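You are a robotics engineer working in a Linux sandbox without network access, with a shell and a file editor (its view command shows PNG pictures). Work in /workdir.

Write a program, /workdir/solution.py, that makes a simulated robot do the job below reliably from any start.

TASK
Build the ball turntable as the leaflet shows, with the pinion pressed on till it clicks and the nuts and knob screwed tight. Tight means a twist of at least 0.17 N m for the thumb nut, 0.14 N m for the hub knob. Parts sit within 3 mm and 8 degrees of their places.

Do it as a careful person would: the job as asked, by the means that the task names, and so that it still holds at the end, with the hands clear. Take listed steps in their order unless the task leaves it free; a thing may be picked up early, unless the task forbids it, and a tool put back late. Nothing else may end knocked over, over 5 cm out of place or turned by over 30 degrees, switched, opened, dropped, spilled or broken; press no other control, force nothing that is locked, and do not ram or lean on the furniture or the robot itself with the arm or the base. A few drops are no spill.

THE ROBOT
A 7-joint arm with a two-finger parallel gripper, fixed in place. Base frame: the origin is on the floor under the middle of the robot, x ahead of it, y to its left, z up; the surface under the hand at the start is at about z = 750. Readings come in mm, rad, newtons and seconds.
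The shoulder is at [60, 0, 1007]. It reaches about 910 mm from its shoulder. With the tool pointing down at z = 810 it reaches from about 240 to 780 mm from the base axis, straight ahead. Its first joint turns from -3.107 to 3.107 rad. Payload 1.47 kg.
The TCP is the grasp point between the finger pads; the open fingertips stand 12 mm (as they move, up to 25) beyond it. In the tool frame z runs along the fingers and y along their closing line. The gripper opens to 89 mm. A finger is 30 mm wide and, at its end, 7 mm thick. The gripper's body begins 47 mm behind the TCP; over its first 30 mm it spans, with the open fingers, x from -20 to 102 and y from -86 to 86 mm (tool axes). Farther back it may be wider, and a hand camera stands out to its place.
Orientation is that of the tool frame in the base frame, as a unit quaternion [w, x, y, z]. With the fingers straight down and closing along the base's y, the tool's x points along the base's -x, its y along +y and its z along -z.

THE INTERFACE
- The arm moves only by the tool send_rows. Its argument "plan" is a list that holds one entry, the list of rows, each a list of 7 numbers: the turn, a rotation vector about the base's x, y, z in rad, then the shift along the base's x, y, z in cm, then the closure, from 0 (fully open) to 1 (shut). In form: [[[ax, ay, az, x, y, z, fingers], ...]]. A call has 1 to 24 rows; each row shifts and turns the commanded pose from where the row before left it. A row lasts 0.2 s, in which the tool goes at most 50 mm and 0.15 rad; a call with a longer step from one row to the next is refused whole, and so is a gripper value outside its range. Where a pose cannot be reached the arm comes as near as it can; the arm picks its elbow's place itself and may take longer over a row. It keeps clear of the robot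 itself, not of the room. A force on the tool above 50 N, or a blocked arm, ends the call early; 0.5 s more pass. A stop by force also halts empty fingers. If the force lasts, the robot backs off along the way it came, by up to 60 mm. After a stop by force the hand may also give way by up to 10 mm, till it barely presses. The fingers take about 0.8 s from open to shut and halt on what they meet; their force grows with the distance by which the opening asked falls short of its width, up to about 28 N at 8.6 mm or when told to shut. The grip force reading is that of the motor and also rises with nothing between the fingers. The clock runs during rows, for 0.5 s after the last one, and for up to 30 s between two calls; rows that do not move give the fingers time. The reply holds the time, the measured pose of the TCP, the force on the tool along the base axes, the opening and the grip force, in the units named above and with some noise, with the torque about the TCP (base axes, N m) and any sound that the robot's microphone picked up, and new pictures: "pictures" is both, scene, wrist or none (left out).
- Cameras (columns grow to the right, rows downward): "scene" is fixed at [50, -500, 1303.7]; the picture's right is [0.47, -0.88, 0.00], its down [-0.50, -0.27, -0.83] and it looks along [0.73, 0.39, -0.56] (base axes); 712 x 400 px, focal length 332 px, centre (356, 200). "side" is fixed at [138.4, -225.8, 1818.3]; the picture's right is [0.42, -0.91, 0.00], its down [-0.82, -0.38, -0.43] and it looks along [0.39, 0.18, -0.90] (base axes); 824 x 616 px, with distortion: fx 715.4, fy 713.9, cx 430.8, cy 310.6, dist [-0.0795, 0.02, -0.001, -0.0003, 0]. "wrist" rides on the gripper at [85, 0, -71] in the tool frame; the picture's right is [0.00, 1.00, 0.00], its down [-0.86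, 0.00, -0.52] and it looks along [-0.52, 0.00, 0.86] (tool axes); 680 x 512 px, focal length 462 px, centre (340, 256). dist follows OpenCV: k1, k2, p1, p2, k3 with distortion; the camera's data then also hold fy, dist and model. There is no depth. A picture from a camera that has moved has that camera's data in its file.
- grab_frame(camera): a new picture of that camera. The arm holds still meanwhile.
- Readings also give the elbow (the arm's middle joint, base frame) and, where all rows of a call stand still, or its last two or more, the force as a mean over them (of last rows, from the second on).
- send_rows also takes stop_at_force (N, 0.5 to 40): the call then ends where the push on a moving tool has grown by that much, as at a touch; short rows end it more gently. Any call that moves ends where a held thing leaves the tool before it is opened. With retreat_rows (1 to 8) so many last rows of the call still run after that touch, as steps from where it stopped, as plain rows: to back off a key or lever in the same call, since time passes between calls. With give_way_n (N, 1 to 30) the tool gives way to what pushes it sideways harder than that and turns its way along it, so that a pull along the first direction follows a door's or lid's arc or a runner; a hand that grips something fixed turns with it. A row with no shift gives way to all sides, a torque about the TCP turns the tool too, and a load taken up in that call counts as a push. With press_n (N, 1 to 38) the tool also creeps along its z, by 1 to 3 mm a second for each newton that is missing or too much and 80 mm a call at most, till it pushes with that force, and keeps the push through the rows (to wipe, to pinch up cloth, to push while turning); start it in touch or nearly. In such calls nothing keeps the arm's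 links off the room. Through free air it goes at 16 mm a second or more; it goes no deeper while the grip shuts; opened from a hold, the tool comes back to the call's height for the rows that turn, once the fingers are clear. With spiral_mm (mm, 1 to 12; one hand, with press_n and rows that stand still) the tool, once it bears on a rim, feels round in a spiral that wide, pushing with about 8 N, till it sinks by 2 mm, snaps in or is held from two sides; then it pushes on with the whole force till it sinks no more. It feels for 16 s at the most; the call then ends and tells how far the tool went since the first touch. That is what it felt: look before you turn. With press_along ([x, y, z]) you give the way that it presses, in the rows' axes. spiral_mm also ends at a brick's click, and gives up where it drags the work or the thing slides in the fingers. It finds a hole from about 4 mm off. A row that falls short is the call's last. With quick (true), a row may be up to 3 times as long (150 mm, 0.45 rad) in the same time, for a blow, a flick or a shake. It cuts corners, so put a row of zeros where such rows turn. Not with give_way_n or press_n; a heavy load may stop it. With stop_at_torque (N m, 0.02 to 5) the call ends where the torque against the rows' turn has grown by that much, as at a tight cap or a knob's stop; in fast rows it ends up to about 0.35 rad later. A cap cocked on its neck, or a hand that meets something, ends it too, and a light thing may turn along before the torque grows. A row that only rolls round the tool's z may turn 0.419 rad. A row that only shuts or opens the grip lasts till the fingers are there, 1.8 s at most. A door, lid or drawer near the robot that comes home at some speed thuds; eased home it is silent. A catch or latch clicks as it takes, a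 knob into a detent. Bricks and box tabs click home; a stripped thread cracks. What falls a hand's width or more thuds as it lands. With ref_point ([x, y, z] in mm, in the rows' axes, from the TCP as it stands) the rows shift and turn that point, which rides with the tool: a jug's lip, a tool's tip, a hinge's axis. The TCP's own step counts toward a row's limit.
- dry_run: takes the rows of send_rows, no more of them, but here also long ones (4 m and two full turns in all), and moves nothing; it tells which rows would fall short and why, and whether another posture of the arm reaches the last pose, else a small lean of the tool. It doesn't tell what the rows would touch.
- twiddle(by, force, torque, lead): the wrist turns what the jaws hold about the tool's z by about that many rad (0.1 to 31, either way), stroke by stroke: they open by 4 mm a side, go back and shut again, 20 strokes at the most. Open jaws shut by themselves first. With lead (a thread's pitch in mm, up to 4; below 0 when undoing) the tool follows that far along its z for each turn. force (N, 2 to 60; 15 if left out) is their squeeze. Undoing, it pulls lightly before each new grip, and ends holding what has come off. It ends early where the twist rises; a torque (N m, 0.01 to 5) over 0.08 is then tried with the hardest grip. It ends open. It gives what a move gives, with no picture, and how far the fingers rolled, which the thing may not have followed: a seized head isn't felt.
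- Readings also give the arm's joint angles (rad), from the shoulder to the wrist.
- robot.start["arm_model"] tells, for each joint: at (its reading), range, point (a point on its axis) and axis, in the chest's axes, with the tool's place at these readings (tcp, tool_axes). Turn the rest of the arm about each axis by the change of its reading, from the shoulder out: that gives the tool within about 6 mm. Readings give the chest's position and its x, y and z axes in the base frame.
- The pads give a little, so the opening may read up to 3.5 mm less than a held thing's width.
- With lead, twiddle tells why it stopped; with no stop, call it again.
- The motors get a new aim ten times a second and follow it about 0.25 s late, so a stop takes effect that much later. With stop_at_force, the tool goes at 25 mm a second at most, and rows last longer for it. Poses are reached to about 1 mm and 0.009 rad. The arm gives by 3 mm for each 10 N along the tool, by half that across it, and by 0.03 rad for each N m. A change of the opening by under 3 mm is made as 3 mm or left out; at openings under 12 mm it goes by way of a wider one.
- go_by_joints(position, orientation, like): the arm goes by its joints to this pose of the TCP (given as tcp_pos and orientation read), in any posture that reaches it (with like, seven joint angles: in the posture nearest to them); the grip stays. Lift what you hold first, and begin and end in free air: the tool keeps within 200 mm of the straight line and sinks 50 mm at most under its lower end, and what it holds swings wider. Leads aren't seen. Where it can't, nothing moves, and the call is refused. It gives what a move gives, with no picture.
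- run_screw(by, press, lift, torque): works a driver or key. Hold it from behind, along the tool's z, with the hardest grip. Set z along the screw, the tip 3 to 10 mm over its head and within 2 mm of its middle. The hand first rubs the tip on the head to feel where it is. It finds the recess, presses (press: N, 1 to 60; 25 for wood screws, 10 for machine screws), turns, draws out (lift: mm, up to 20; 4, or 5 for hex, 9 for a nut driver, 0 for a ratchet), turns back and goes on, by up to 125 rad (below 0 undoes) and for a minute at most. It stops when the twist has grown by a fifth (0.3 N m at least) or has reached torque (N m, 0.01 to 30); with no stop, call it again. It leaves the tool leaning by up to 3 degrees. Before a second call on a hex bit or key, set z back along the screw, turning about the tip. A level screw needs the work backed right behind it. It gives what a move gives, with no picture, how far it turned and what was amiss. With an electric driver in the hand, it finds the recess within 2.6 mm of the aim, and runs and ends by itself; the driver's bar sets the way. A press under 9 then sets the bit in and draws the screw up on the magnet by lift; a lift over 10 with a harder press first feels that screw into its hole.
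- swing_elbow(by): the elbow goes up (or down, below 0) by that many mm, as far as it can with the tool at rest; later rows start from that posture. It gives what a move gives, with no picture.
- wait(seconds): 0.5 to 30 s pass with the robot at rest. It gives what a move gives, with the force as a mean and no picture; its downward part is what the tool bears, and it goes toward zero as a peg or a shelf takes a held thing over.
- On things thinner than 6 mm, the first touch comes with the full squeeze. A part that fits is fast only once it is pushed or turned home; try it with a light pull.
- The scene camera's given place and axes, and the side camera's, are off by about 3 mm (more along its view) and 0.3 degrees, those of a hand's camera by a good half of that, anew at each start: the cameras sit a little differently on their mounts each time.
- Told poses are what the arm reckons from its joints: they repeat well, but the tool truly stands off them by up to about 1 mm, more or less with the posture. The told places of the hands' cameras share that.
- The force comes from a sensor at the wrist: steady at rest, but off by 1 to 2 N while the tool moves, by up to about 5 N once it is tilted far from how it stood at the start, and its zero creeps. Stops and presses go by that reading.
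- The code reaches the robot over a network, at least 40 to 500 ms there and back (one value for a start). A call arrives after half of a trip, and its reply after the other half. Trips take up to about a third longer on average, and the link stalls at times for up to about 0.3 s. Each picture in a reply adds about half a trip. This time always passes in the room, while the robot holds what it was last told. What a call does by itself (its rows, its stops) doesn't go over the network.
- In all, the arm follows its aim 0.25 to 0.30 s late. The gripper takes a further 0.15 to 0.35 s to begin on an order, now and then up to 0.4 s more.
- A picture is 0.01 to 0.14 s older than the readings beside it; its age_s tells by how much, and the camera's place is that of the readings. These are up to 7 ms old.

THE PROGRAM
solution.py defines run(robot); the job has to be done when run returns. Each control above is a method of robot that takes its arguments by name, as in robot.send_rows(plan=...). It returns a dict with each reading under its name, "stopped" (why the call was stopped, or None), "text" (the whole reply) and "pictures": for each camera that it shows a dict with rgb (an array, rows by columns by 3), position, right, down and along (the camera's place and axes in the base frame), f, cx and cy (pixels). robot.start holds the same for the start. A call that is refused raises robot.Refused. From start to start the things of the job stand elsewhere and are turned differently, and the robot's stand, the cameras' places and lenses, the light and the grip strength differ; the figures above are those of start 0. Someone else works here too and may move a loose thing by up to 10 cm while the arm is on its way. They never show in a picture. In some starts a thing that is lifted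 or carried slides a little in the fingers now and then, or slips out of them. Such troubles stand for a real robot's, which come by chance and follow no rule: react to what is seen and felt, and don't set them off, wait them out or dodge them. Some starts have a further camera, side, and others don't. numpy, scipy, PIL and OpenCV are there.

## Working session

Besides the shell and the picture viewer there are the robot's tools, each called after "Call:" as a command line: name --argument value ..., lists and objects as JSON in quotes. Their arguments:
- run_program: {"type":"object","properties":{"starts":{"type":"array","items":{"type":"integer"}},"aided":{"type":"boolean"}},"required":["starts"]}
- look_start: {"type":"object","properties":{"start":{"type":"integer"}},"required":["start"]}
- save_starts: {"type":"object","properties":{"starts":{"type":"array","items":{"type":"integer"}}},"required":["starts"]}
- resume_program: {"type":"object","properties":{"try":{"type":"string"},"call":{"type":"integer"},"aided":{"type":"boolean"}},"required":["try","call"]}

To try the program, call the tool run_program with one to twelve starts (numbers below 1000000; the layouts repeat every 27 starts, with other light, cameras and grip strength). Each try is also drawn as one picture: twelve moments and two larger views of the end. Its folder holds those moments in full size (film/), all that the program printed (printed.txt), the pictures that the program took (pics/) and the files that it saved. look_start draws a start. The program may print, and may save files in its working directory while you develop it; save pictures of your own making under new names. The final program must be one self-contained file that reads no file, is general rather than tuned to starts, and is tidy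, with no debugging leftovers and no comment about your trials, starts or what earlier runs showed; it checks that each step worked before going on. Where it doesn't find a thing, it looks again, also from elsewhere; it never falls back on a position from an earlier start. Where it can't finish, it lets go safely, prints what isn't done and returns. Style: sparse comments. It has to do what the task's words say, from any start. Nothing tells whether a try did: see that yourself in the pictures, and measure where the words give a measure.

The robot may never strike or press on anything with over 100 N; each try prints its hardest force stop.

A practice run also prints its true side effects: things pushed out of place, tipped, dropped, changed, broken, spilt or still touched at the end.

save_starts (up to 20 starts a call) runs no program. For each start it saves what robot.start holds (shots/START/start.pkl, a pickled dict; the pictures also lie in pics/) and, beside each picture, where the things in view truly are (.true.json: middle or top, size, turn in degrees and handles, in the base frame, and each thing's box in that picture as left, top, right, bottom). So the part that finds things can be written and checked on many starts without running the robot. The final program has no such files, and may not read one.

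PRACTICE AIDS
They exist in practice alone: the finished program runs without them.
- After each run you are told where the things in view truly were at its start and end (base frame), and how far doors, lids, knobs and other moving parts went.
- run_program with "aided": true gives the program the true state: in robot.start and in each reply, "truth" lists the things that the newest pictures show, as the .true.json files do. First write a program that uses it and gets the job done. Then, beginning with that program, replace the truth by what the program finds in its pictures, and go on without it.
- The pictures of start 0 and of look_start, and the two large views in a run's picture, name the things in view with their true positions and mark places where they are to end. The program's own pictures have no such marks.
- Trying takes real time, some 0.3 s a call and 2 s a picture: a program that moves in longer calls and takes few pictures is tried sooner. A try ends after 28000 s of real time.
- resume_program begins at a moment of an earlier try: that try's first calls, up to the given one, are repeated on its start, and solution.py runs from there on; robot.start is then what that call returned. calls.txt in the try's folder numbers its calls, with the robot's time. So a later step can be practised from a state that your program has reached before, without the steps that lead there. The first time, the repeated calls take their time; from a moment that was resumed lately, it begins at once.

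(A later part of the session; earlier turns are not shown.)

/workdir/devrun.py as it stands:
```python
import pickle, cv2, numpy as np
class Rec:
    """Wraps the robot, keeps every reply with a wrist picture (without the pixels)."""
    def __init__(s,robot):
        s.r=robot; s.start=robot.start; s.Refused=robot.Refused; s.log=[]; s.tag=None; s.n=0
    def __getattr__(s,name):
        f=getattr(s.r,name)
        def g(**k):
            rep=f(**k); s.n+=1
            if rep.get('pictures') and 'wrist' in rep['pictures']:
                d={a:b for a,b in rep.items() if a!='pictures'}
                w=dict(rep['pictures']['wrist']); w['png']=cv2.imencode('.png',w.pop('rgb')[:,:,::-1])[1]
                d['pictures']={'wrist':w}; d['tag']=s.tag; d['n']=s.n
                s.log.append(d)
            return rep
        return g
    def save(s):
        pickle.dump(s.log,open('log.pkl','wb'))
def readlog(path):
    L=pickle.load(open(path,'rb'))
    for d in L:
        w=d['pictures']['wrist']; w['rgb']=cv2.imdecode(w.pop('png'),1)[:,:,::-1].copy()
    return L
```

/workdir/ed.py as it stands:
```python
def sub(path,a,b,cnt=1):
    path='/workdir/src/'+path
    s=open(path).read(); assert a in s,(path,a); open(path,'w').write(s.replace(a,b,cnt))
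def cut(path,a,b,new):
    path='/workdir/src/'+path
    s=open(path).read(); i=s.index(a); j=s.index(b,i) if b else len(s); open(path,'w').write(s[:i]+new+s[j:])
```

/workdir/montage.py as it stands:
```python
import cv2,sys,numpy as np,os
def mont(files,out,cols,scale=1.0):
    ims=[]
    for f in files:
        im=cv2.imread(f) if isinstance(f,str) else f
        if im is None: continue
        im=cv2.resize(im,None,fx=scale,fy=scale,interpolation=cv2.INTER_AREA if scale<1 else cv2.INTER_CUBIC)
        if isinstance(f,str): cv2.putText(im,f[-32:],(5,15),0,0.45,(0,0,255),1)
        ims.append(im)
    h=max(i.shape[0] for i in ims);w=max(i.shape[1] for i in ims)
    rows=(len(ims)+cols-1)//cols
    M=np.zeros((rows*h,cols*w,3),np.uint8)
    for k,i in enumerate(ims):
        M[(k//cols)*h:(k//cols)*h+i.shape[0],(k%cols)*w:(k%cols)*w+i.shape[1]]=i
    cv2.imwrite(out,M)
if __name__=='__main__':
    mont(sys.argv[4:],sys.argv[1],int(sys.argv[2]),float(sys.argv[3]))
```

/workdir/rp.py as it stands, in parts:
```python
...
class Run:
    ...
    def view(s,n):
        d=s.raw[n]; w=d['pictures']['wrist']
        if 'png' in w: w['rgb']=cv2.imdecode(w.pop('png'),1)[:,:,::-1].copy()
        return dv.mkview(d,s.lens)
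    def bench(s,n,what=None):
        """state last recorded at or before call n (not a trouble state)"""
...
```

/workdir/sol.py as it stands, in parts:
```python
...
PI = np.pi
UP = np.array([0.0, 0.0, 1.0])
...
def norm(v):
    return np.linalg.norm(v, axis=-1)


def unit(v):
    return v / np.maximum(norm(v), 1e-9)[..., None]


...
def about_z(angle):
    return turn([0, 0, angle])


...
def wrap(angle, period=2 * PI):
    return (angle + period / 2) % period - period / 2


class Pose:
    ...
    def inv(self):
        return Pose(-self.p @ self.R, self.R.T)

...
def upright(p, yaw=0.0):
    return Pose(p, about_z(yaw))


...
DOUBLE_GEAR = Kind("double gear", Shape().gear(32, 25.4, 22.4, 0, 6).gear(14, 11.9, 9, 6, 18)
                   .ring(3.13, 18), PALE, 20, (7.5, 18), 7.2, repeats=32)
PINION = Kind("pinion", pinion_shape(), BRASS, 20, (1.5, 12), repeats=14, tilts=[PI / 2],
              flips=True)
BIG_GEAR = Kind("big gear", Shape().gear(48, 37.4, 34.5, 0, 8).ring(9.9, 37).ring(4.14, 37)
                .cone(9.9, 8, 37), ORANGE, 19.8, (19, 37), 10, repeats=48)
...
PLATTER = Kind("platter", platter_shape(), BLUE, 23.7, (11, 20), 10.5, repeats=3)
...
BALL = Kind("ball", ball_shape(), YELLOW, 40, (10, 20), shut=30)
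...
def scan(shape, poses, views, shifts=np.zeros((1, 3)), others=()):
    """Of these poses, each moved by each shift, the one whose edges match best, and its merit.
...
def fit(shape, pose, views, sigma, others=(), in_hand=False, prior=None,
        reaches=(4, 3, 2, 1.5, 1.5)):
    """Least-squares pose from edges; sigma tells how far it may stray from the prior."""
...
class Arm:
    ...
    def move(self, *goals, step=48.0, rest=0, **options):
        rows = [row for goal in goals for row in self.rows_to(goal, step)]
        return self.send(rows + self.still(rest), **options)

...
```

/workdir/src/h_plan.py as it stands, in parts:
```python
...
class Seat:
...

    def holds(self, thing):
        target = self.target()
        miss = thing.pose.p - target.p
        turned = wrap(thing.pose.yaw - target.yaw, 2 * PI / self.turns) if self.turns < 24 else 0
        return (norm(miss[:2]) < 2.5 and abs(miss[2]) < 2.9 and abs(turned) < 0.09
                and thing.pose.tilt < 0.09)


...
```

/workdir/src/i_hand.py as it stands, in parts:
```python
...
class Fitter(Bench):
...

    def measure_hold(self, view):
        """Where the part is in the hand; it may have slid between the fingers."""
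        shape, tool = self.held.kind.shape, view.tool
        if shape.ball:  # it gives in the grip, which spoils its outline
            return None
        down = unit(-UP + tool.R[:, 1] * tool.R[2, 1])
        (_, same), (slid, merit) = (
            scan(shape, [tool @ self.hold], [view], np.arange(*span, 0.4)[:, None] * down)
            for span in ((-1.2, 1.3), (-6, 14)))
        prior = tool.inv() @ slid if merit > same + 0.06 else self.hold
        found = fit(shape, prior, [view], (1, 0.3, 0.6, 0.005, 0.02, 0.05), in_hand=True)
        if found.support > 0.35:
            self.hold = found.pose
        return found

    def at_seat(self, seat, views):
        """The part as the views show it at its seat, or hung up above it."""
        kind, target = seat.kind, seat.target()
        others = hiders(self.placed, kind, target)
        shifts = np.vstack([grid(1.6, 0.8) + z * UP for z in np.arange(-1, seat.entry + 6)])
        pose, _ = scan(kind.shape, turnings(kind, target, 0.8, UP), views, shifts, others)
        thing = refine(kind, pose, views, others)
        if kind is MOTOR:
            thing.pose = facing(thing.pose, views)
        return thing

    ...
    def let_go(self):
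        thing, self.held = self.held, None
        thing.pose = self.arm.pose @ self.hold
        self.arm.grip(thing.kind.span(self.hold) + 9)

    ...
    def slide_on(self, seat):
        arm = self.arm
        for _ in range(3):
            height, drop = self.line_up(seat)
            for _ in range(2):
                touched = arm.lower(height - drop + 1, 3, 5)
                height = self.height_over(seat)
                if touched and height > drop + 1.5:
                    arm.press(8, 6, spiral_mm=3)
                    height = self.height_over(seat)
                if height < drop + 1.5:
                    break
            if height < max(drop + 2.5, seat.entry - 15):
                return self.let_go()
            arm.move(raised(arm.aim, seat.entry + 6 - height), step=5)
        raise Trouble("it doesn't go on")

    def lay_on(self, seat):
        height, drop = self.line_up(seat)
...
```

```bash
cd /workdir && sed -n '1,75p' runs/026_start101/log.txt | cut -c1-150; grep -n "platter" runs/026_start101/log.txt | cut -c1-150 | tail -30
```

```text
== thumb nut
  #1  8  pic t=733 [ 647.  -106.8  893.4] F [-1.1 -0.1 -1.7] gap 88.7  
  #2  19  pic t=738 [681.  -69.6 909.2] F [0.1 0.  0. ] gap 88.7  
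    at_seat thumb nut [-0.7 -0.3 -1.8] [671.3 -63.9 817.3] t[-0.  0.] y-0.0 m 0.03
    STRAY ['[663.6 -59.1 821.2] t[ -5.4 -15.3] y-0.0']
  #3  19  pic t=758 [ 636.6 -102.5  894.9] F [-0.9 -0.4 -1.5] gap 88.7  
    meas thumb nut [664.8 -58.8 821.3] t[ -4.3 -24.6] y0.6 tilt 0.44 m 0.58 0.54 0.20 0.03
    plan [660.9 -54.2 850.5] t[ -4.3 -24.6] y-164.4 INV 42.5 spare [455.2 216.6 750. ] 0.00
  #4  14  pic t=767 [651.1 -53.7 869.5] F [-0.7 -0.2 -0.5] gap 42.3  
    meas thumb nut [664.7 -58.6 821.6] t[ -3.9 -25.1] y0.7 tilt 0.44 m 0.57 0.47 0.16 0.28
    plan [660.5 -54.2 850.8] t[ -3.9 -25.1] y-164.3 INV 42.5 spare [455.2 216.6 750. ] 0.00
  #5  1   t=772 [651.  -53.7 869.6] F [-0.7 -0.2 -0.5] gap 42.3  
  #6  4 stop_at=6  t=774 [659.3 -55.7 851.2] F [-0.5 -0.3 -0.5] gap 42.0  
  #7  2   t=776 [659.4 -55.6 851.6] F [-0.5 -0.1  2. ] gap 24.9  
  #8  2 stop_at=15  t=777 [659.5 -55.2 860.5] F [-0.8 -0.2 -1.1] gap 24.9  
  #9  3  pic t=778 [659.5 -55.2 875.7] F [-0.8 -0.2 -0.7] gap 24.9  
    hold [-8.   0.  29.8] sup 0.83 n 93 world [665.  -59.5 845.7] t[ -3.5 -27. ] y0.6
  #10  23  pic t=784 [449.7 222.9 797.1] F [-0.2 -0.2  0. ] gap 24.9  
    hold [-7.8  0.  29.6] sup 1.00 n 94 world [454.1 215.3 767.8] t[1.  0.6] y104.6
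  #11  1   t=785 [449.5 223.6 789.8] F [-0.3 -0.2 -0.2] gap 24.9  
    lined up, height 10.7 drop 0 tool [449.5 223.6 789.8] t[-2.8 -1.8] y-59.7 INV
  #12  8 stop_at=3  t=788 [449.9 223.3 779. ] F [-0.4 -0.5  0.8] gap 24.9  
  #13  2   t=789 [449.8 223.2 778.1] F [-0.1 -0.3  0.2] gap 33.9  
  #14  4   t=791 [449.7 223.7 790.4] F [-0.1 -0.3  0.2] gap 33.9  
  #15  3  pic t=792 [448.4 225.1 818.6] F [-0.3 -0.2  0.1] gap 33.9  
  #16  12  pic t=796 [454.6 164.1 824.9] F [-0.8 -0.2 -1.3] gap 88.7  
    meas thumb nut [454.6 215.4 750.2] t[-0. -0.] y105.0 tilt 0.00 m 0.72 0.73 0.23 0.18
    plan [454.6 215.4 778.6] t[-0. -0.] y-90.0 INV 42.5 
  #17  8  pic t=800 [453.9 214.2 799.5] F [-0.2 -0.2  0.3] gap 42.9  
    meas thumb nut [454.6 215.2 749.9] t[-1.2 -0.4] y104.9 tilt 0.02 m 0.64 0.64 0.26 0.22
    plan [454.4 215.8 778.3] t[-1.2 -0.4] y-90.1 INV 42.5 
  #18  1   t=803 [453.7 215.1 799.5] F [-0.3 -0.4  0.3] gap 42.9  
  #19  3 stop_at=6  t=804 [453.7 214.9 778.9] F [-0.3 -0.4  0.2] gap 42.9  
  #20  2   t=806 [453.7 214.8 778.7] F [-0.4 -0.4  0.2] gap 24.9  
  #21  2 stop_at=15  t=808 [453.8 214.8 788.2] F [-0.2 -0.2 -0.3] gap 24.9  
  #22  3  pic t=809 [454.3 214.6 803.7] F [-0.3 -0.1 -0.4] gap 24.9  
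    hold [ 1.   0.1 28.7] sup 0.89 n 90 world [454.7 215.1 775. ] t[-0.6 -0.5] y104.8
  #23  24  pic t=811 [455.7 211.6 878.6] F [ 0.  -0.1 -0.4] gap 0.0 STOP row 5: the held thing left the tool 
  #24  4   t=813 [455.8 211.8 878.6] F [-0.1 -0.3  0. ] gap 0.0  
TROUBLE in check_grip it slipped out of the fingers
  #25  12  pic t=816 [ 647.  -107.5  892.5] F [-1.   0.1 -1.6] gap 88.4  
  #26  19  pic t=821 [681.5 -69.8 908.9] F [-0.2 -0.4 -0.2] gap 88.4  
    at_seat thumb nut [ 0.2 -0.9  1.4] [672.1 -64.5 820.5] t[ 0. -0.] y-0.0 m 0.00
    STRAY []
  #27  16  pic t=838 [ 477.4 -233.8 1109. ] F [-0.5 -0.2 -0.3] gap 88.4  
  #28  7  pic t=840 [ 478.6 -100.3 1099.6] F [-0.7 -0.3 -0.8] gap 88.4  
  #29  8  pic t=843 [ 480.8   49.2 1089.5] F [-0.7  0.  -1.3] gap 88.4  
  #30  8  pic t=846 [ 481.7  201.3 1081.2] F [-1.  -0.3 -1.6] gap 88.4  
  #31  8  pic t=848 [ 482.6  355.6 1074.9] F [-1.2 -0.2 -2.3] gap 88.4  
LIST ball [ 538 -326  777] t0 m0.81; ball [ 518 -199  776] t0 m0.80; mb nut [413 215 752] t0 m0.75; ball [ 409 -328  769] t0 m0.73;  stand [ 678 -383 
  #32  14  pic t=882 [411.5 164.8 819.7] F [-0.9 -0.2 -1.7] gap 88.4  
    meas thumb nut [412.9 215.9 763.1] t[-1.4 -2. ] y-0.0 INV tilt 3.10 m 0.68 0.61 0.23 1.20
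    plan [407.5 221.1 779.8] t[-21.7 -22.2] y-45.1 INV 42.5 spare [455.2 216.6 750. ] 1.57
  #33  17  pic t=888 [398.5 228.9 797.6] F [-0.6 -0.4  0.1] gap 42.9  
    meas thumb nut [413.2 215.8 763.1] t[-0.  0.] y-0.0 INV tilt 3.14 m 1.30 0.62 0.22 1.30
    plan [408.3 220.7 780. ] t[-20.3 -20.2] y-45.0 INV 42.5 spare [455.2 216.6 750. ] 1.57
  #34  1   t=891 [400.1 228.3 798.7] F [-0.9 -0.1  0. ] gap 42.9  
  #35  3 stop_at=6  t=892 [406.7 220.7 779.9] F [-0.7 -0.3  0.1] gap 42.9  
  #36  2   t=895 [406.7 220.7 780.4] F [-0.2  0.   1.1] gap 24.9  
  #37  2 stop_at=15  t=896 [406.9 220.7 790. ] F [-0.7 -0.3 -0.5] gap 24.9  
  #38  3  pic t=898 [407.  221.  804.9] F [-0.6 -0.1 -0.6] gap 24.9  
    hold [ 1.   0.  19.2] sup 0.95 n 130 world [412.9 215.1 787.6] t[-0.1 -0.1] y-0.4 INV
  #39  19  pic t=902 [459.8 193.3 788.1] F [-1.6 -0.9 -3.4] gap 24.4  
    hold [ 1.   0.3 19.4] sup 0.91 n 130 world [455.5 210.3 779.7] t[-85.8 -25.5] y-120.9
  #40  1   t=904 [459.4 192.7 781.4] F [-1.5 -0.8 -3.3] gap 24.4  
    lined up, height 10.6 drop 6 tool [459.4 192.7 781.4] t[59.1 15.7] y-77.7 INV
  #41  4 stop_at=3  t=906 [459.8 193.8 775.9] F [-1.3 -0.6 -2.7] gap 24.4 STOP row 4: force 
  #42  2   t=907 [459.8 193.8 775.9] F [-1.5 -0.7 -2.8] gap 33.1  
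  #43  4   t=909 [462.4 183.5 781.6] F [-1.4 -0.7 -2.8] gap 33.1  
  #44  3  pic t=910 [468.4 159.6 794.5] F [-1.7 -0.6 -3.2] gap 33.1  
  #45  11   t=914 [ 468.5  160.4 1049.8] F [-1.3 -0.6 -3.1] gap 33.1  
  #46 go_by_joints    t=917 [ 479.1  163.8 1057.2] F [-0.5 -0.2 -0.1] gap 33.1  
  #47  12  pic t=920 [453.6 166.7 834.4] F [-1.2 -0.2 -1.4] gap 88.7  
    meas thumb nut [448.5 204.7 763.7] t[-86.9 -23. ] y-120.1 tilt 1.57 m 0.40 0.19 0.29 0.28
    plan [442.1 229.1 775.9] t[-59.2 -15.7] y104.8 INV 42.5 spare [455.2 216.6 750. ] 0.00
138:== platter
140:    meas platter [ 661.  -274.4  755. ] t[0.1 0. ] y51.9 tilt 0.00 m 0.50
143:    meas platter [ 661.1 -274.2  755.8] t[ 0.4 -0.2] y52.1 tilt 0.01 m 0.46
167:    at_seat platter [-0.2 -0.1 -1.1] [ 629.9 -110.1  839.3] t[-0.1  0. ] y7.2 m 0.51
170:    at_seat platter [ 0.   0.2 -1. ] [ 630.1 -109.8  839.4] t[-0.   0.1] y6.5 m 0.47
174:    at_seat platter [-0.1  0.5 -0.4] [ 630.  -109.4  840. ] t[-0. -0.] y7.3 m 0.47
176:    meas platter [ 629.8 -109.6  838.9] t[ 0.1 -0. ] y7.0 tilt 0.00 m 0.53
179:    meas platter [ 629.8 -109.8  839.5] t[-0.1  0. ] y7.1 tilt 0.00 m 0.49
201:    at_seat platter [ 0.1  0.3 -0.8] [ 629.9 -110.   839.4] t[ 0. -0.] y6.8 m 0.50
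203:    at_seat platter [ 0.7  0.3 -0.6] [ 630.5 -110.   839.6] t[-0.1 -0.1] y6.2 m 0.50
208:    at_seat platter [ 0.7  0.7 -0.6] [ 630.5 -109.6  839.7] t[ 0. -0.] y6.0 m 0.48
210:    meas platter [ 630.3 -109.4  839.3] t[-0.  -0.1] y5.5 tilt 0.00 m 0.52
213:    meas platter [ 630.3 -109.3  839.7] t[0.1 0. ] y5.7 tilt 0.00 m 0.49
236:    at_seat platter [-0.   0.3 -0.8] [ 629.9 -109.9  839.4] t[0. 0.] y-0.1 m 0.51
237:DONE platter t=1303 cpu=116
253:    follow platter [ 629.8 -110.1  839.6] t[0.  0.1] y-0.2 sup 0.75 n 335
295:    follow platter [ 629.7 -109.9  839.9] t[0. 0.] y-0.8 sup 0.73 n 113
375:    follow platter [ 629.9 -110.   840.2] t[0.  0.1] y-0.1 sup 0.66 n 151
404:    follow platter [ 630.2 -110.   839.6] t[0.  0.1] y-0.1 sup 0.98 n 44
```

```bash
cd /workdir && sed -n '138,237p' runs/026_start101/log.txt | cut -c1-140
```

```text
== platter
  #91  10  pic t=1144 [ 661.6 -226.1  832.7] F [-0.3 -0.9  0.8] gap 88.4  
    meas platter [ 661.  -274.4  755. ] t[0.1 0. ] y51.9 tilt 0.00 m 0.50
    plan [ 661.  -274.5  791.4] t[0.1 0. ] y66.9 INV 41.7 
  #92  11  pic t=1148 [ 660.7 -274.8  811.2] F [-0.4 -0.4 -0.2] gap 42.0  
    meas platter [ 661.1 -274.2  755.8] t[ 0.4 -0.2] y52.1 tilt 0.01 m 0.46
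    plan [ 661.  -274.5  792.2] t[ 0.4 -0.2] y67.1 INV 41.7 
  #93  1   t=1150 [ 660.8 -274.9  812.3] F [-0.3 -0.3 -0.2] gap 42.0  
  #94  3 stop_at=6  t=1152 [ 661.1 -274.9  792.4] F [-0.2 -0.6  0.1] gap 42.0  
  #95  2   t=1154 [ 661.2 -274.6  792.1] F [-0.4 -0.6 -0.1] gap 22.9  
  #96  2 stop_at=15  t=1155 [ 661.2 -274.5  802.1] F [-0.6 -0.5 -1.2] gap 22.9  
  #97  3  pic t=1157 [ 661.1 -274.8  817.4] F [-0.4 -0.2 -1.2] gap 22.9  
    hold [ 0.  -0.  36.1] sup 0.49 n 341 world [ 661.1 -274.6  781.3] t[ 0.2 -0. ] y52.1
  #98  24   t=1163 [ 637.6 -145.5  927.7] F [-0.4 -0.6 -1.2] gap 22.0  
  #99  8  pic t=1165 [ 631.  -108.8  913.1] F [-0.4 -0.5 -1.4] gap 22.0  
    hold [ 0.   0.  36.2] sup 0.43 n 336 world [ 631.1 -108.7  876.9] t[ 0.2 -0.1] y-119.9
    follow base [630.2 -63.6 768.3] t[-0.1  0.1] y-0.1 sup 1.00 n 32
  #100  1   t=1166 [ 631.2 -108.9  904.9] F [-0.2 -0.5 -0.8] gap 22.0  
  #101  2   t=1168 [ 630.7 -109.1  905.2] F [-0.3 -0.6 -1. ] gap 22.0  
  #102  2   t=1169 [ 629.8 -110.   905.2] F [-0.3 -0.3 -0.9] gap 22.0  
    lined up, height 28.6 drop 0 tool [ 629.8 -110.   905.2] t[ 0.2 -0.1] y-105.5 INV
  #103  10 stop_at=5  t=1172 [ 629.9 -110.   876. ] F [-0.7 -0.4 -0.2] gap 22.0  
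  #104  2  pic t=1173 [ 629.9 -110.   876. ] F [-0.6 -0.3 -0.4] gap 22.0  
    hold [ 0.   0.  36.2] sup 0.41 n 338 world [ 630.  -109.9  839.8] t[ 0.2 -0.1] y-119.5
    height -0.6
  #105  2   t=1175 [ 630.  -110.2  875.7] F [-0.4 -0.3  0. ] gap 32.8  
  #106  4   t=1177 [ 630.2 -110.   887.9] F [-0.4 -0.2 -0.4] gap 32.8  
  #107  3  pic t=1178 [ 630.1 -109.3  915.9] F [-0.3 -0.2 -0.3] gap 32.8  
  #108  10  pic t=1181 [ 605.6 -152.9  917.8] F [-1.1 -0.3 -2.1] gap 88.7  
    at_seat platter [-0.2 -0.1 -1.1] [ 629.9 -110.1  839.3] t[-0.1  0. ] y7.2 m 0.51
  #109  24   t=1190 [ 632.8 -113.3  933.4] F [-1.1 -0.2 -0.6] gap 88.7  
  #110  9  pic t=1192 [ 640.2 -103.2  933.4] F [-0.5 -0.5  0. ] gap 88.7  
    at_seat platter [ 0.   0.2 -1. ] [ 630.1 -109.8  839.4] t[-0.   0.1] y6.5 m 0.47
TROUBLE in fit_part it doesn't sit right
  #111  15  pic t=1200 [630.4 -58.7 917.9] F [-0.3 -0.7  0.8] gap 88.7  
  #112  22  pic t=1205 [ 619.9 -114.7  934.2] F [-0.4 -0.4 -0.1] gap 88.7  
    at_seat platter [-0.1  0.5 -0.4] [ 630.  -109.4  840. ] t[-0. -0.] y7.3 m 0.47
  #113  8  pic t=1210 [ 585.5 -133.6  917.6] F [-1.2 -0.3 -1.7] gap 88.7  
    meas platter [ 629.8 -109.6  838.9] t[ 0.1 -0. ] y7.0 tilt 0.00 m 0.53
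    plan [ 629.8 -109.7  875.3] t[ 0.1 -0. ] y-143.0 INV 41.7 
  #114  9  pic t=1214 [ 629.5 -109.1  895. ] F [-0.5 -0.5 -0.1] gap 41.5  
    meas platter [ 629.8 -109.8  839.5] t[-0.1  0. ] y7.1 tilt 0.00 m 0.49
    plan [ 629.8 -109.7  875.9] t[-0.1  0. ] y-142.9 INV 41.7 
  #115  1   t=1217 [ 629.5 -109.1  896.2] F [-0.6 -0.3 -0.1] gap 41.5  
  #116  3 stop_at=6  t=1219 [ 629.4 -108.8  876.1] F [-0.2 -0.4  0. ] gap 41.5  
  #117  2   t=1221 [ 629.8 -109.3  876.6] F [ 0.9 -1.8  0.3] gap 22.3  
  #118  2 stop_at=15  t=1222 [ 630.  -109.1  884.7] F [ 0.8 -1.4 -1.7] gap 22.3  
  #119  3  pic t=1223 [ 629.5 -108.1  900.4] F [-0.4 -0.4 -0.8] gap 22.3  
    hold [-0.7 -0.  36.6] sup 0.47 n 294 world [ 628.9 -108.7  863.8] t[-0.  0.] y7.6
  #120  6  pic t=1226 [ 630.8 -108.1  913.2] F [-0.3 -0.7 -0.9] gap 22.3  
    hold [-0.8 -0.  36.6] sup 0.53 n 293 world [ 630.  -108.5  876.6] t[0.2 0. ] y0.6
    follow base [629.8 -63.9 768.3] t[-0.1  0.1] y-0.0 sup 0.85 n 89
  #121  1   t=1227 [ 630.4 -108.6  905.4] F [-0.4 -0.3 -0.9] gap 22.3  
  #122  2   t=1228 [ 630.5 -109.7  905.4] F [-0.4 -0.2 -1.2] gap 22.3  
    lined up, height 28.5 drop 0 tool [ 630.5 -109.7  905.4] t[-0.1  0.1] y-150.7 INV
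  #123  10 stop_at=5  t=1231 [ 630.5 -109.8  876.8] F [-0.2 -0.6 -0.5] gap 22.3  
  #124  2  pic t=1232 [ 630.5 -109.7  876.8] F [-0.3 -0.6 -0.7] gap 22.3  
    hold [-0.9 -0.  36.6] sup 0.52 n 292 world [ 629.7 -110.2  840.2] t[0.2 0. ] y0.5
    height -0.0
  #125  2   t=1234 [ 630.6 -109.7  876.5] F [-0.3 -0.3 -0.1] gap 32.8  
  #126  4   t=1236 [ 630.6 -109.7  888.5] F [-0.5 -0.4 -0.2] gap 32.8  
  #127  3  pic t=1237 [ 630.7 -109.2  916.6] F [-0.4 -0.3  0.1] gap 32.8  
  #128  8  pic t=1240 [ 586.1 -134.3  917.9] F [-1.2 -0.1 -1.6] gap 88.4  
    at_seat platter [ 0.1  0.3 -0.8] [ 629.9 -110.   839.4] t[ 0. -0.] y6.8 m 0.50
  #129  19  pic t=1247 [ 635.5 -119.6  933.7] F [-0.4 -0.3 -0.1] gap 88.4  
    at_seat platter [ 0.7  0.3 -0.6] [ 630.5 -110.   839.6] t[-0.1 -0.1] y6.2 m 0.50
TROUBLE in fit_part it doesn't sit right
  #130  15  pic t=1254 [ 604.5 -153.2  917.7] F [-1.  -0.4 -1.9] gap 88.4  
  #131  24   t=1260 [ 632.7 -114.6  933.8] F [-0.8 -0.5 -0.5] gap 88.4  
  #132  9  pic t=1262 [ 639.4 -104.1  933.7] F [-0.5 -0.4 -0.1] gap 88.4  
    at_seat platter [ 0.7  0.7 -0.6] [ 630.5 -109.6  839.7] t[ 0. -0.] y6.0 m 0.48
  #133  15  pic t=1269 [629.4 -59.  917.2] F [-0.2 -0.8  0.8] gap 88.4  
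    meas platter [ 630.3 -109.4  839.3] t[-0.  -0.1] y5.5 tilt 0.00 m 0.52
    plan [ 630.3 -109.4  875.7] t[-0.  -0.1] y95.5 INV 41.7 
  #134  9  pic t=1274 [ 629.3 -109.   895.6] F [-0.6 -0.5  0. ] gap 41.2  
    meas platter [ 630.3 -109.3  839.7] t[0.1 0. ] y5.7 tilt 0.00 m 0.49
    plan [ 630.3 -109.4  876.1] t[0.1 0. ] y95.7 INV 41.7 
  #135  1   t=1276 [ 629.2 -109.   895.7] F [-0.5 -0.5  0. ] gap 41.2  
  #136  3 stop_at=6  t=1278 [ 629.5 -109.6  876. ] F [-0.3 -0.5 -0.1] gap 41.2  
  #137  2   t=1280 [ 629.6 -109.6  876.4] F [ 0.2 -0.3  0.6] gap 24.1  
  #138  2 stop_at=15  t=1281 [ 629.4 -109.1  885.5] F [ 0.5 -0.5 -1.5] gap 24.1  
  #139  3  pic t=1282 [ 629.6 -109.2  901.2] F [-0.5 -0.5 -1.1] gap 24.1  
    hold [-0.1 -0.1 36.5] sup 0.74 n 308 world [ 629.7 -109.2  864.7] t[ 0.2 -0.3] y6.1
  #140  19  pic t=1288 [ 629.1 -110.4  912.4] F [-0.7 -0.4 -1.1] gap 24.1  
    hold [ 0.  -0.1 36.4] sup 0.75 n 308 world [ 629.3 -110.3  876. ] t[ 0.3 -0. ] y119.9
    follow base [630.  -63.7 768.2] t[-0.2  0.1] y-0.0 sup 0.86 n 87
  #141  1   t=1289 [ 629.  -110.6  905. ] F [-0.5 -0.6 -0.9] gap 24.1  
  #142  2   t=1290 [ 629.8 -110.7  905. ] F [-0.6 -0.4 -1. ] gap 24.1  
  #143  2   t=1291 [ 629.5 -109.8  905.3] F [-0.6 -0.6 -1.1] gap 24.1  
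    lined up, height 28.7 drop 0 tool [ 629.5 -109.8  905.3] t[-0.  -0.4] y-150.7 INV
  #144  10 stop_at=5  t=1294 [ 629.7 -110.   876.5] F [-0.7 -0.4 -0.3] gap 24.1 STOP row 10: force 
  #145  2  pic t=1296 [ 629.7 -109.9  876.5] F [-0.7 -0.3 -0.2] gap 24.1  
    hold [-0.  -0.1 36.4] sup 0.72 n 307 world [ 629.9 -109.8  840.1] t[0.2 0.1] y119.9
    height -0.0
  #146  2   t=1298 [ 629.7 -110.   876.5] F [-0.7 -0.4  0. ] gap 33.1  
  #147  4   t=1299 [ 629.5 -110.1  888.5] F [-0.5 -0.7 -0.1] gap 33.1  
  #148  3  pic t=1301 [ 629.6 -110.2  916.4] F [-0.5 -0.6 -0.1] gap 33.1  
  #149  8  pic t=1303 [ 586.9 -135.1  917.5] F [-1.4 -0.2 -1.7] gap 88.7  
    at_seat platter [-0.   0.3 -0.8] [ 629.9 -109.9  839.4] t[0. 0.] y-0.1 m 0.51
DONE platter t=1303 cpu=116
```

```bash
cd /workdir && cat > e.py <<'EOF'
from ed import *
cut('i_hand.py','    def measure_hold(self, view):','    def at_seat(','''    def measure_hold(self, view):
        """Where the part is in the hand; it may have slid, or rolled if it is round."""
        kind, tool = self.held.kind, view.tool
        if kind is BALL:  # it gives in the grip, which spoils its outline
            return None
        rolls = np.arange(-8, 9) * 0.02 if kind.repeats and not kind.sides else [0]
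        poses = [tool @ self.hold @ upright((0, 0, 0), roll) for roll in rolls]
        down = unit(-UP + tool.R[:, 1] * tool.R[2, 1])
        (rolled, same), (slid, merit) = (
            scan(kind.shape, poses, [view], np.arange(*span, 0.4)[:, None] * down)
            for span in ((-1.2, 1.3), (-6, 14)))
        prior = tool.inv() @ (slid if merit > same + 0.06 else Pose(poses[0].p, rolled.R))
        found = fit(kind.shape, prior, [view], (1, 0.3, 0.6, 0.005, 0.02, 0.05), in_hand=True)
        if found.support > 0.35:
            self.hold = found.pose
        return found

''')
EOF
python3 e.py; sh mk.sh; cat > v.py <<'EOF'
from rp import *
import time,glob
for d in ['runs/026_start101']+sorted(glob.glob('runs/024_start*'))[:12]:
    r=Run(d[5:8],d.split('start')[1])
    out=[]
    for i,st in enumerate(r.states):
        if st['what']=='measure_hold' and r.states[i-1]['what']=='check_grip' and r.states[i+1]['what']=='take':
            b=r.bench(st['n'],'check_grip'); old=Pose(*st['hold']); h0=b.hold
            if not b.held or b.held.kind not in (PLATTER,BIG_GEAR,DOUBLE_GEAR,PINION): continue
            v=r.view(st['n'])
            s0=fit(b.held.kind.shape,old,[v],(1e-3,)*6,in_hand=True,reaches=(1.5,)).support
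            t0=time.time(); f=b.measure_hold(v)
            out.append(f"{b.held.kind.name[:4]} g{v.gap:.1f} {s0:.2f}>{f.support:.2f} r{np.degrees((old.inv()@f.pose).yaw):.0f} d{norm(f.pose.p-old.p):.1f}")
    print(d[5:],' | '.join(out),f'{time.time()-t0:.1f}s')
EOF
python3 v.py
```

```text
1675 sol.py
026_start101 plat g22.9 0.49>0.69 r1 d0.1 | plat g22.3 0.50>0.64 r7 d0.3 | plat g24.1 0.75>0.73 r0 d0.0 0.1s
024_start100 doub g20.0 0.67>0.67 r-0 d0.0 | pini g20.0 0.98>0.98 r0 d0.0 | big  g20.0 0.94>0.95 r8 d0.0 | plat g23.2 0.67>0.66 r-0 d0.0 0.1s
024_start101 doub g20.0 0.63>0.64 r-0 d0.0 | pini g20.0 0.98>0.98 r-0 d0.0 | pini g20.0 1.00>1.00 r0 d0.0 | big  g20.0 0.98>0.98 r0 d0.0 0.0s
024_start102 doub g20.1 0.68>0.68 r0 d0.0 | pini g19.5 0.71>0.78 r0 d0.0 | big  g19.5 0.94>0.94 r-0 d0.0 | plat g23.1 0.68>0.69 r-0 d0.0 0.1s
024_start103 doub g19.9 0.66>0.65 r0 d0.0 | pini g20.3 1.00>1.00 r-0 d0.0 | big  g19.9 0.98>0.97 r8 d0.0 | plat g23.2 0.64>0.64 r0 d0.0 | plat g22.8 0.53>0.61 r-1 d0.1 | plat g23.2 0.63>0.63 r-0 d0.0 | plat g23.9 0.77>0.78 r-0 d0.0 0.0s
024_start104 doub g20.0 0.80>0.80 r0 d0.0 | pini g20.0 0.94>0.94 r-0 d0.0 | big  g20.0 0.92>0.92 r0 d0.0 | plat g23.1 0.65>0.65 r0 d0.0 0.0s
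024_start105 doub g20.5 0.34>0.35 r-5 d0.2 | pini g20.0 0.29>0.23 r8 d0.1 | big  g19.1 0.18>0.22 r5 d0.3 0.0s
024_start106 doub g19.9 0.77>0.76 r0 d0.0 | pini g19.9 0.97>0.97 r-0 d0.0 | big  g19.9 0.99>0.99 r-0 d0.0 | plat g23.2 0.69>0.69 r0 d0.0 0.1s
024_start107 doub g20.1 0.72>0.71 r0 d0.0 | pini g20.1 0.98>0.97 r0 d0.0 | big  g20.1 0.94>0.95 r-8 d0.0 0.0s
024_start108 doub g20.0 0.78>0.78 r0 d0.0 | pini g20.0 0.93>0.92 r0 d0.0 | big  g20.0 0.95>0.95 r0 d0.0 | plat g23.2 0.59>0.63 r-0 d0.1 0.1s
024_start109 doub g20.4 0.71>0.71 r-0 d0.0 | pini g20.1 0.97>0.97 r0 d0.0 | big  g20.1 0.95>0.94 r-0 d0.0 | plat g23.1 0.59>0.60 r-0 d0.0 | plat g23.1 0.69>0.68 r0 d0.0 0.1s
024_start110 doub g19.6 0.73>0.73 r-0 d0.0 | pini g19.6 0.95>0.95 r0 d0.0 | big  g18.4 0.98>0.98 r0 d0.0 | plat g23.2 0.66>0.65 r-0 d0.0 0.1s
024_start111 doub g20.0 0.66>0.67 r0 d0.0 | pini g20.0 1.00>1.00 r0 d0.0 | big  g20.0 0.97>0.97 r-7 d0.0 | plat g23.1 0.67>0.67 r0 d0.0 0.1s
```

```bash
cd /workdir && cat > v.py <<'EOF'
from rp import *
import time,glob
for d in ['runs/026_start101','runs/024_start103','runs/024_start109','runs/024_start108']:
    r=Run(d[5:8],d.split('start')[1])
    out=[]
    for i,st in enumerate(r.states):
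        if st['what']=='measure_hold':
            b=r.bench(st['n'],'measure_hold'); old=b.hold
            if not b.held or b.held.kind not in (PLATTER,): continue
            v=r.view(st['n'])
            s0=fit(b.held.kind.shape,old,[v],(1e-3,)*6,in_hand=True,reaches=(1.5,)).support
            t0=time.time(); f=b.measure_hold(v)
            out.append(f"#{st['n']} g{v.gap:.1f} {s0:.2f}>{f.support:.2f} r{np.degrees((old.inv()@f.pose).yaw):.0f} d{norm(f.pose.p-old.p):.1f}")
    print(d[5:],' | '.join(out),f'{time.time()-t0:.1f}s')
EOF
python3 v.py
```

```text
026_start101 #97 g22.9 0.49>0.69 r1 d0.1 | #99 g22.0 0.43>0.65 r7 d0.1 | #104 g22.0 0.40>0.65 r7 d0.1 | #119 g22.3 0.50>0.73 r6 d0.1 | #120 g22.3 0.52>0.75 r6 d0.1 | #124 g22.3 0.51>0.73 r6 d0.1 | #139 g24.1 0.75>0.74 r-0 d0.1 | #140 g24.1 0.75>0.75 r-0 d0.0 | #145 g24.1 0.71>0.72 r-0 d0.0 0.1s
024_start103 #227 g23.2 0.64>0.64 r0 d0.0 | #243 g22.8 0.53>0.58 r-1 d0.1 | #244 g22.8 0.55>0.59 r-0 d0.1 | #253 g22.0 0.43>0.62 r-6 d0.1 | #267 g23.2 0.63>0.63 r0 d0.0 | #268 g23.2 0.63>0.63 r0 d0.0 | #272 g23.2 0.62>0.62 r0 d0.0 | #274 g22.4 0.42>0.60 r6 d0.1 | #288 g23.9 0.77>0.78 r0 d0.0 | #289 g23.9 0.78>0.78 r-0 d0.0 | #297 g23.9 0.73>0.74 r0 d0.0 0.0s
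024_start109 #229 g23.1 0.59>0.69 r-0 d0.2 | #230 g23.1 0.69>0.68 r0 d0.0 | #239 g22.8 0.67>0.66 r-0 d0.0 | #241 g21.9 0.42>0.63 r-4 d0.1 | #256 g23.1 0.69>0.68 r-0 d0.0 | #257 g23.1 0.67>0.67 r0 d0.0 | #264 g23.1 0.66>0.66 r0 d0.0 0.1s
024_start108 #228 g23.2 0.59>0.63 r-0 d0.1 | #229 g23.2 0.49>0.62 r1 d0.1 | #234 g22.8 0.46>0.58 r1 d0.2 0.1s
```

```bash
cd /workdir && cat > e.py <<'EOF'
from ed import *
sub('i_hand.py','''            if height < max(drop + 2.5, seat.entry - 15):
                return self.let_go()
''','''            if height < max(drop + 2.5, seat.entry - 15):
                twist = seat.twist(arm.pose @ self.hold)
                if seat.kind is PLATTER and abs(twist) > 0.03:
                    arm.move(arm.aim.turned(about_z(-twist), self.hold.p))
                return self.let_go()
''')
sub('h_plan.py','''    def holds(self, thing):
        target = self.target()
        miss = thing.pose.p - target.p
        turned = wrap(thing.pose.yaw - target.yaw, 2 * PI / self.turns) if self.turns < 24 else 0
        return (norm(miss[:2]) < 2.5 and abs(miss[2]) < 2.9 and abs(turned) < 0.09
                and thing.pose.tilt < 0.09)
''','''    def twist(self, pose):
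        return wrap(pose.yaw - self.target().yaw, 2 * PI / self.turns) if self.turns < 24 else 0

    def holds(self, thing):
        miss = thing.pose.p - self.target().p
        return (norm(miss[:2]) < 2.5 and abs(miss[2]) < 2.9 and abs(self.twist(thing.pose)) < 0.09
                and thing.pose.tilt < 0.09)
''')
EOF
python3 e.py; sh mk.sh
```

```text
1679 sol.py
```

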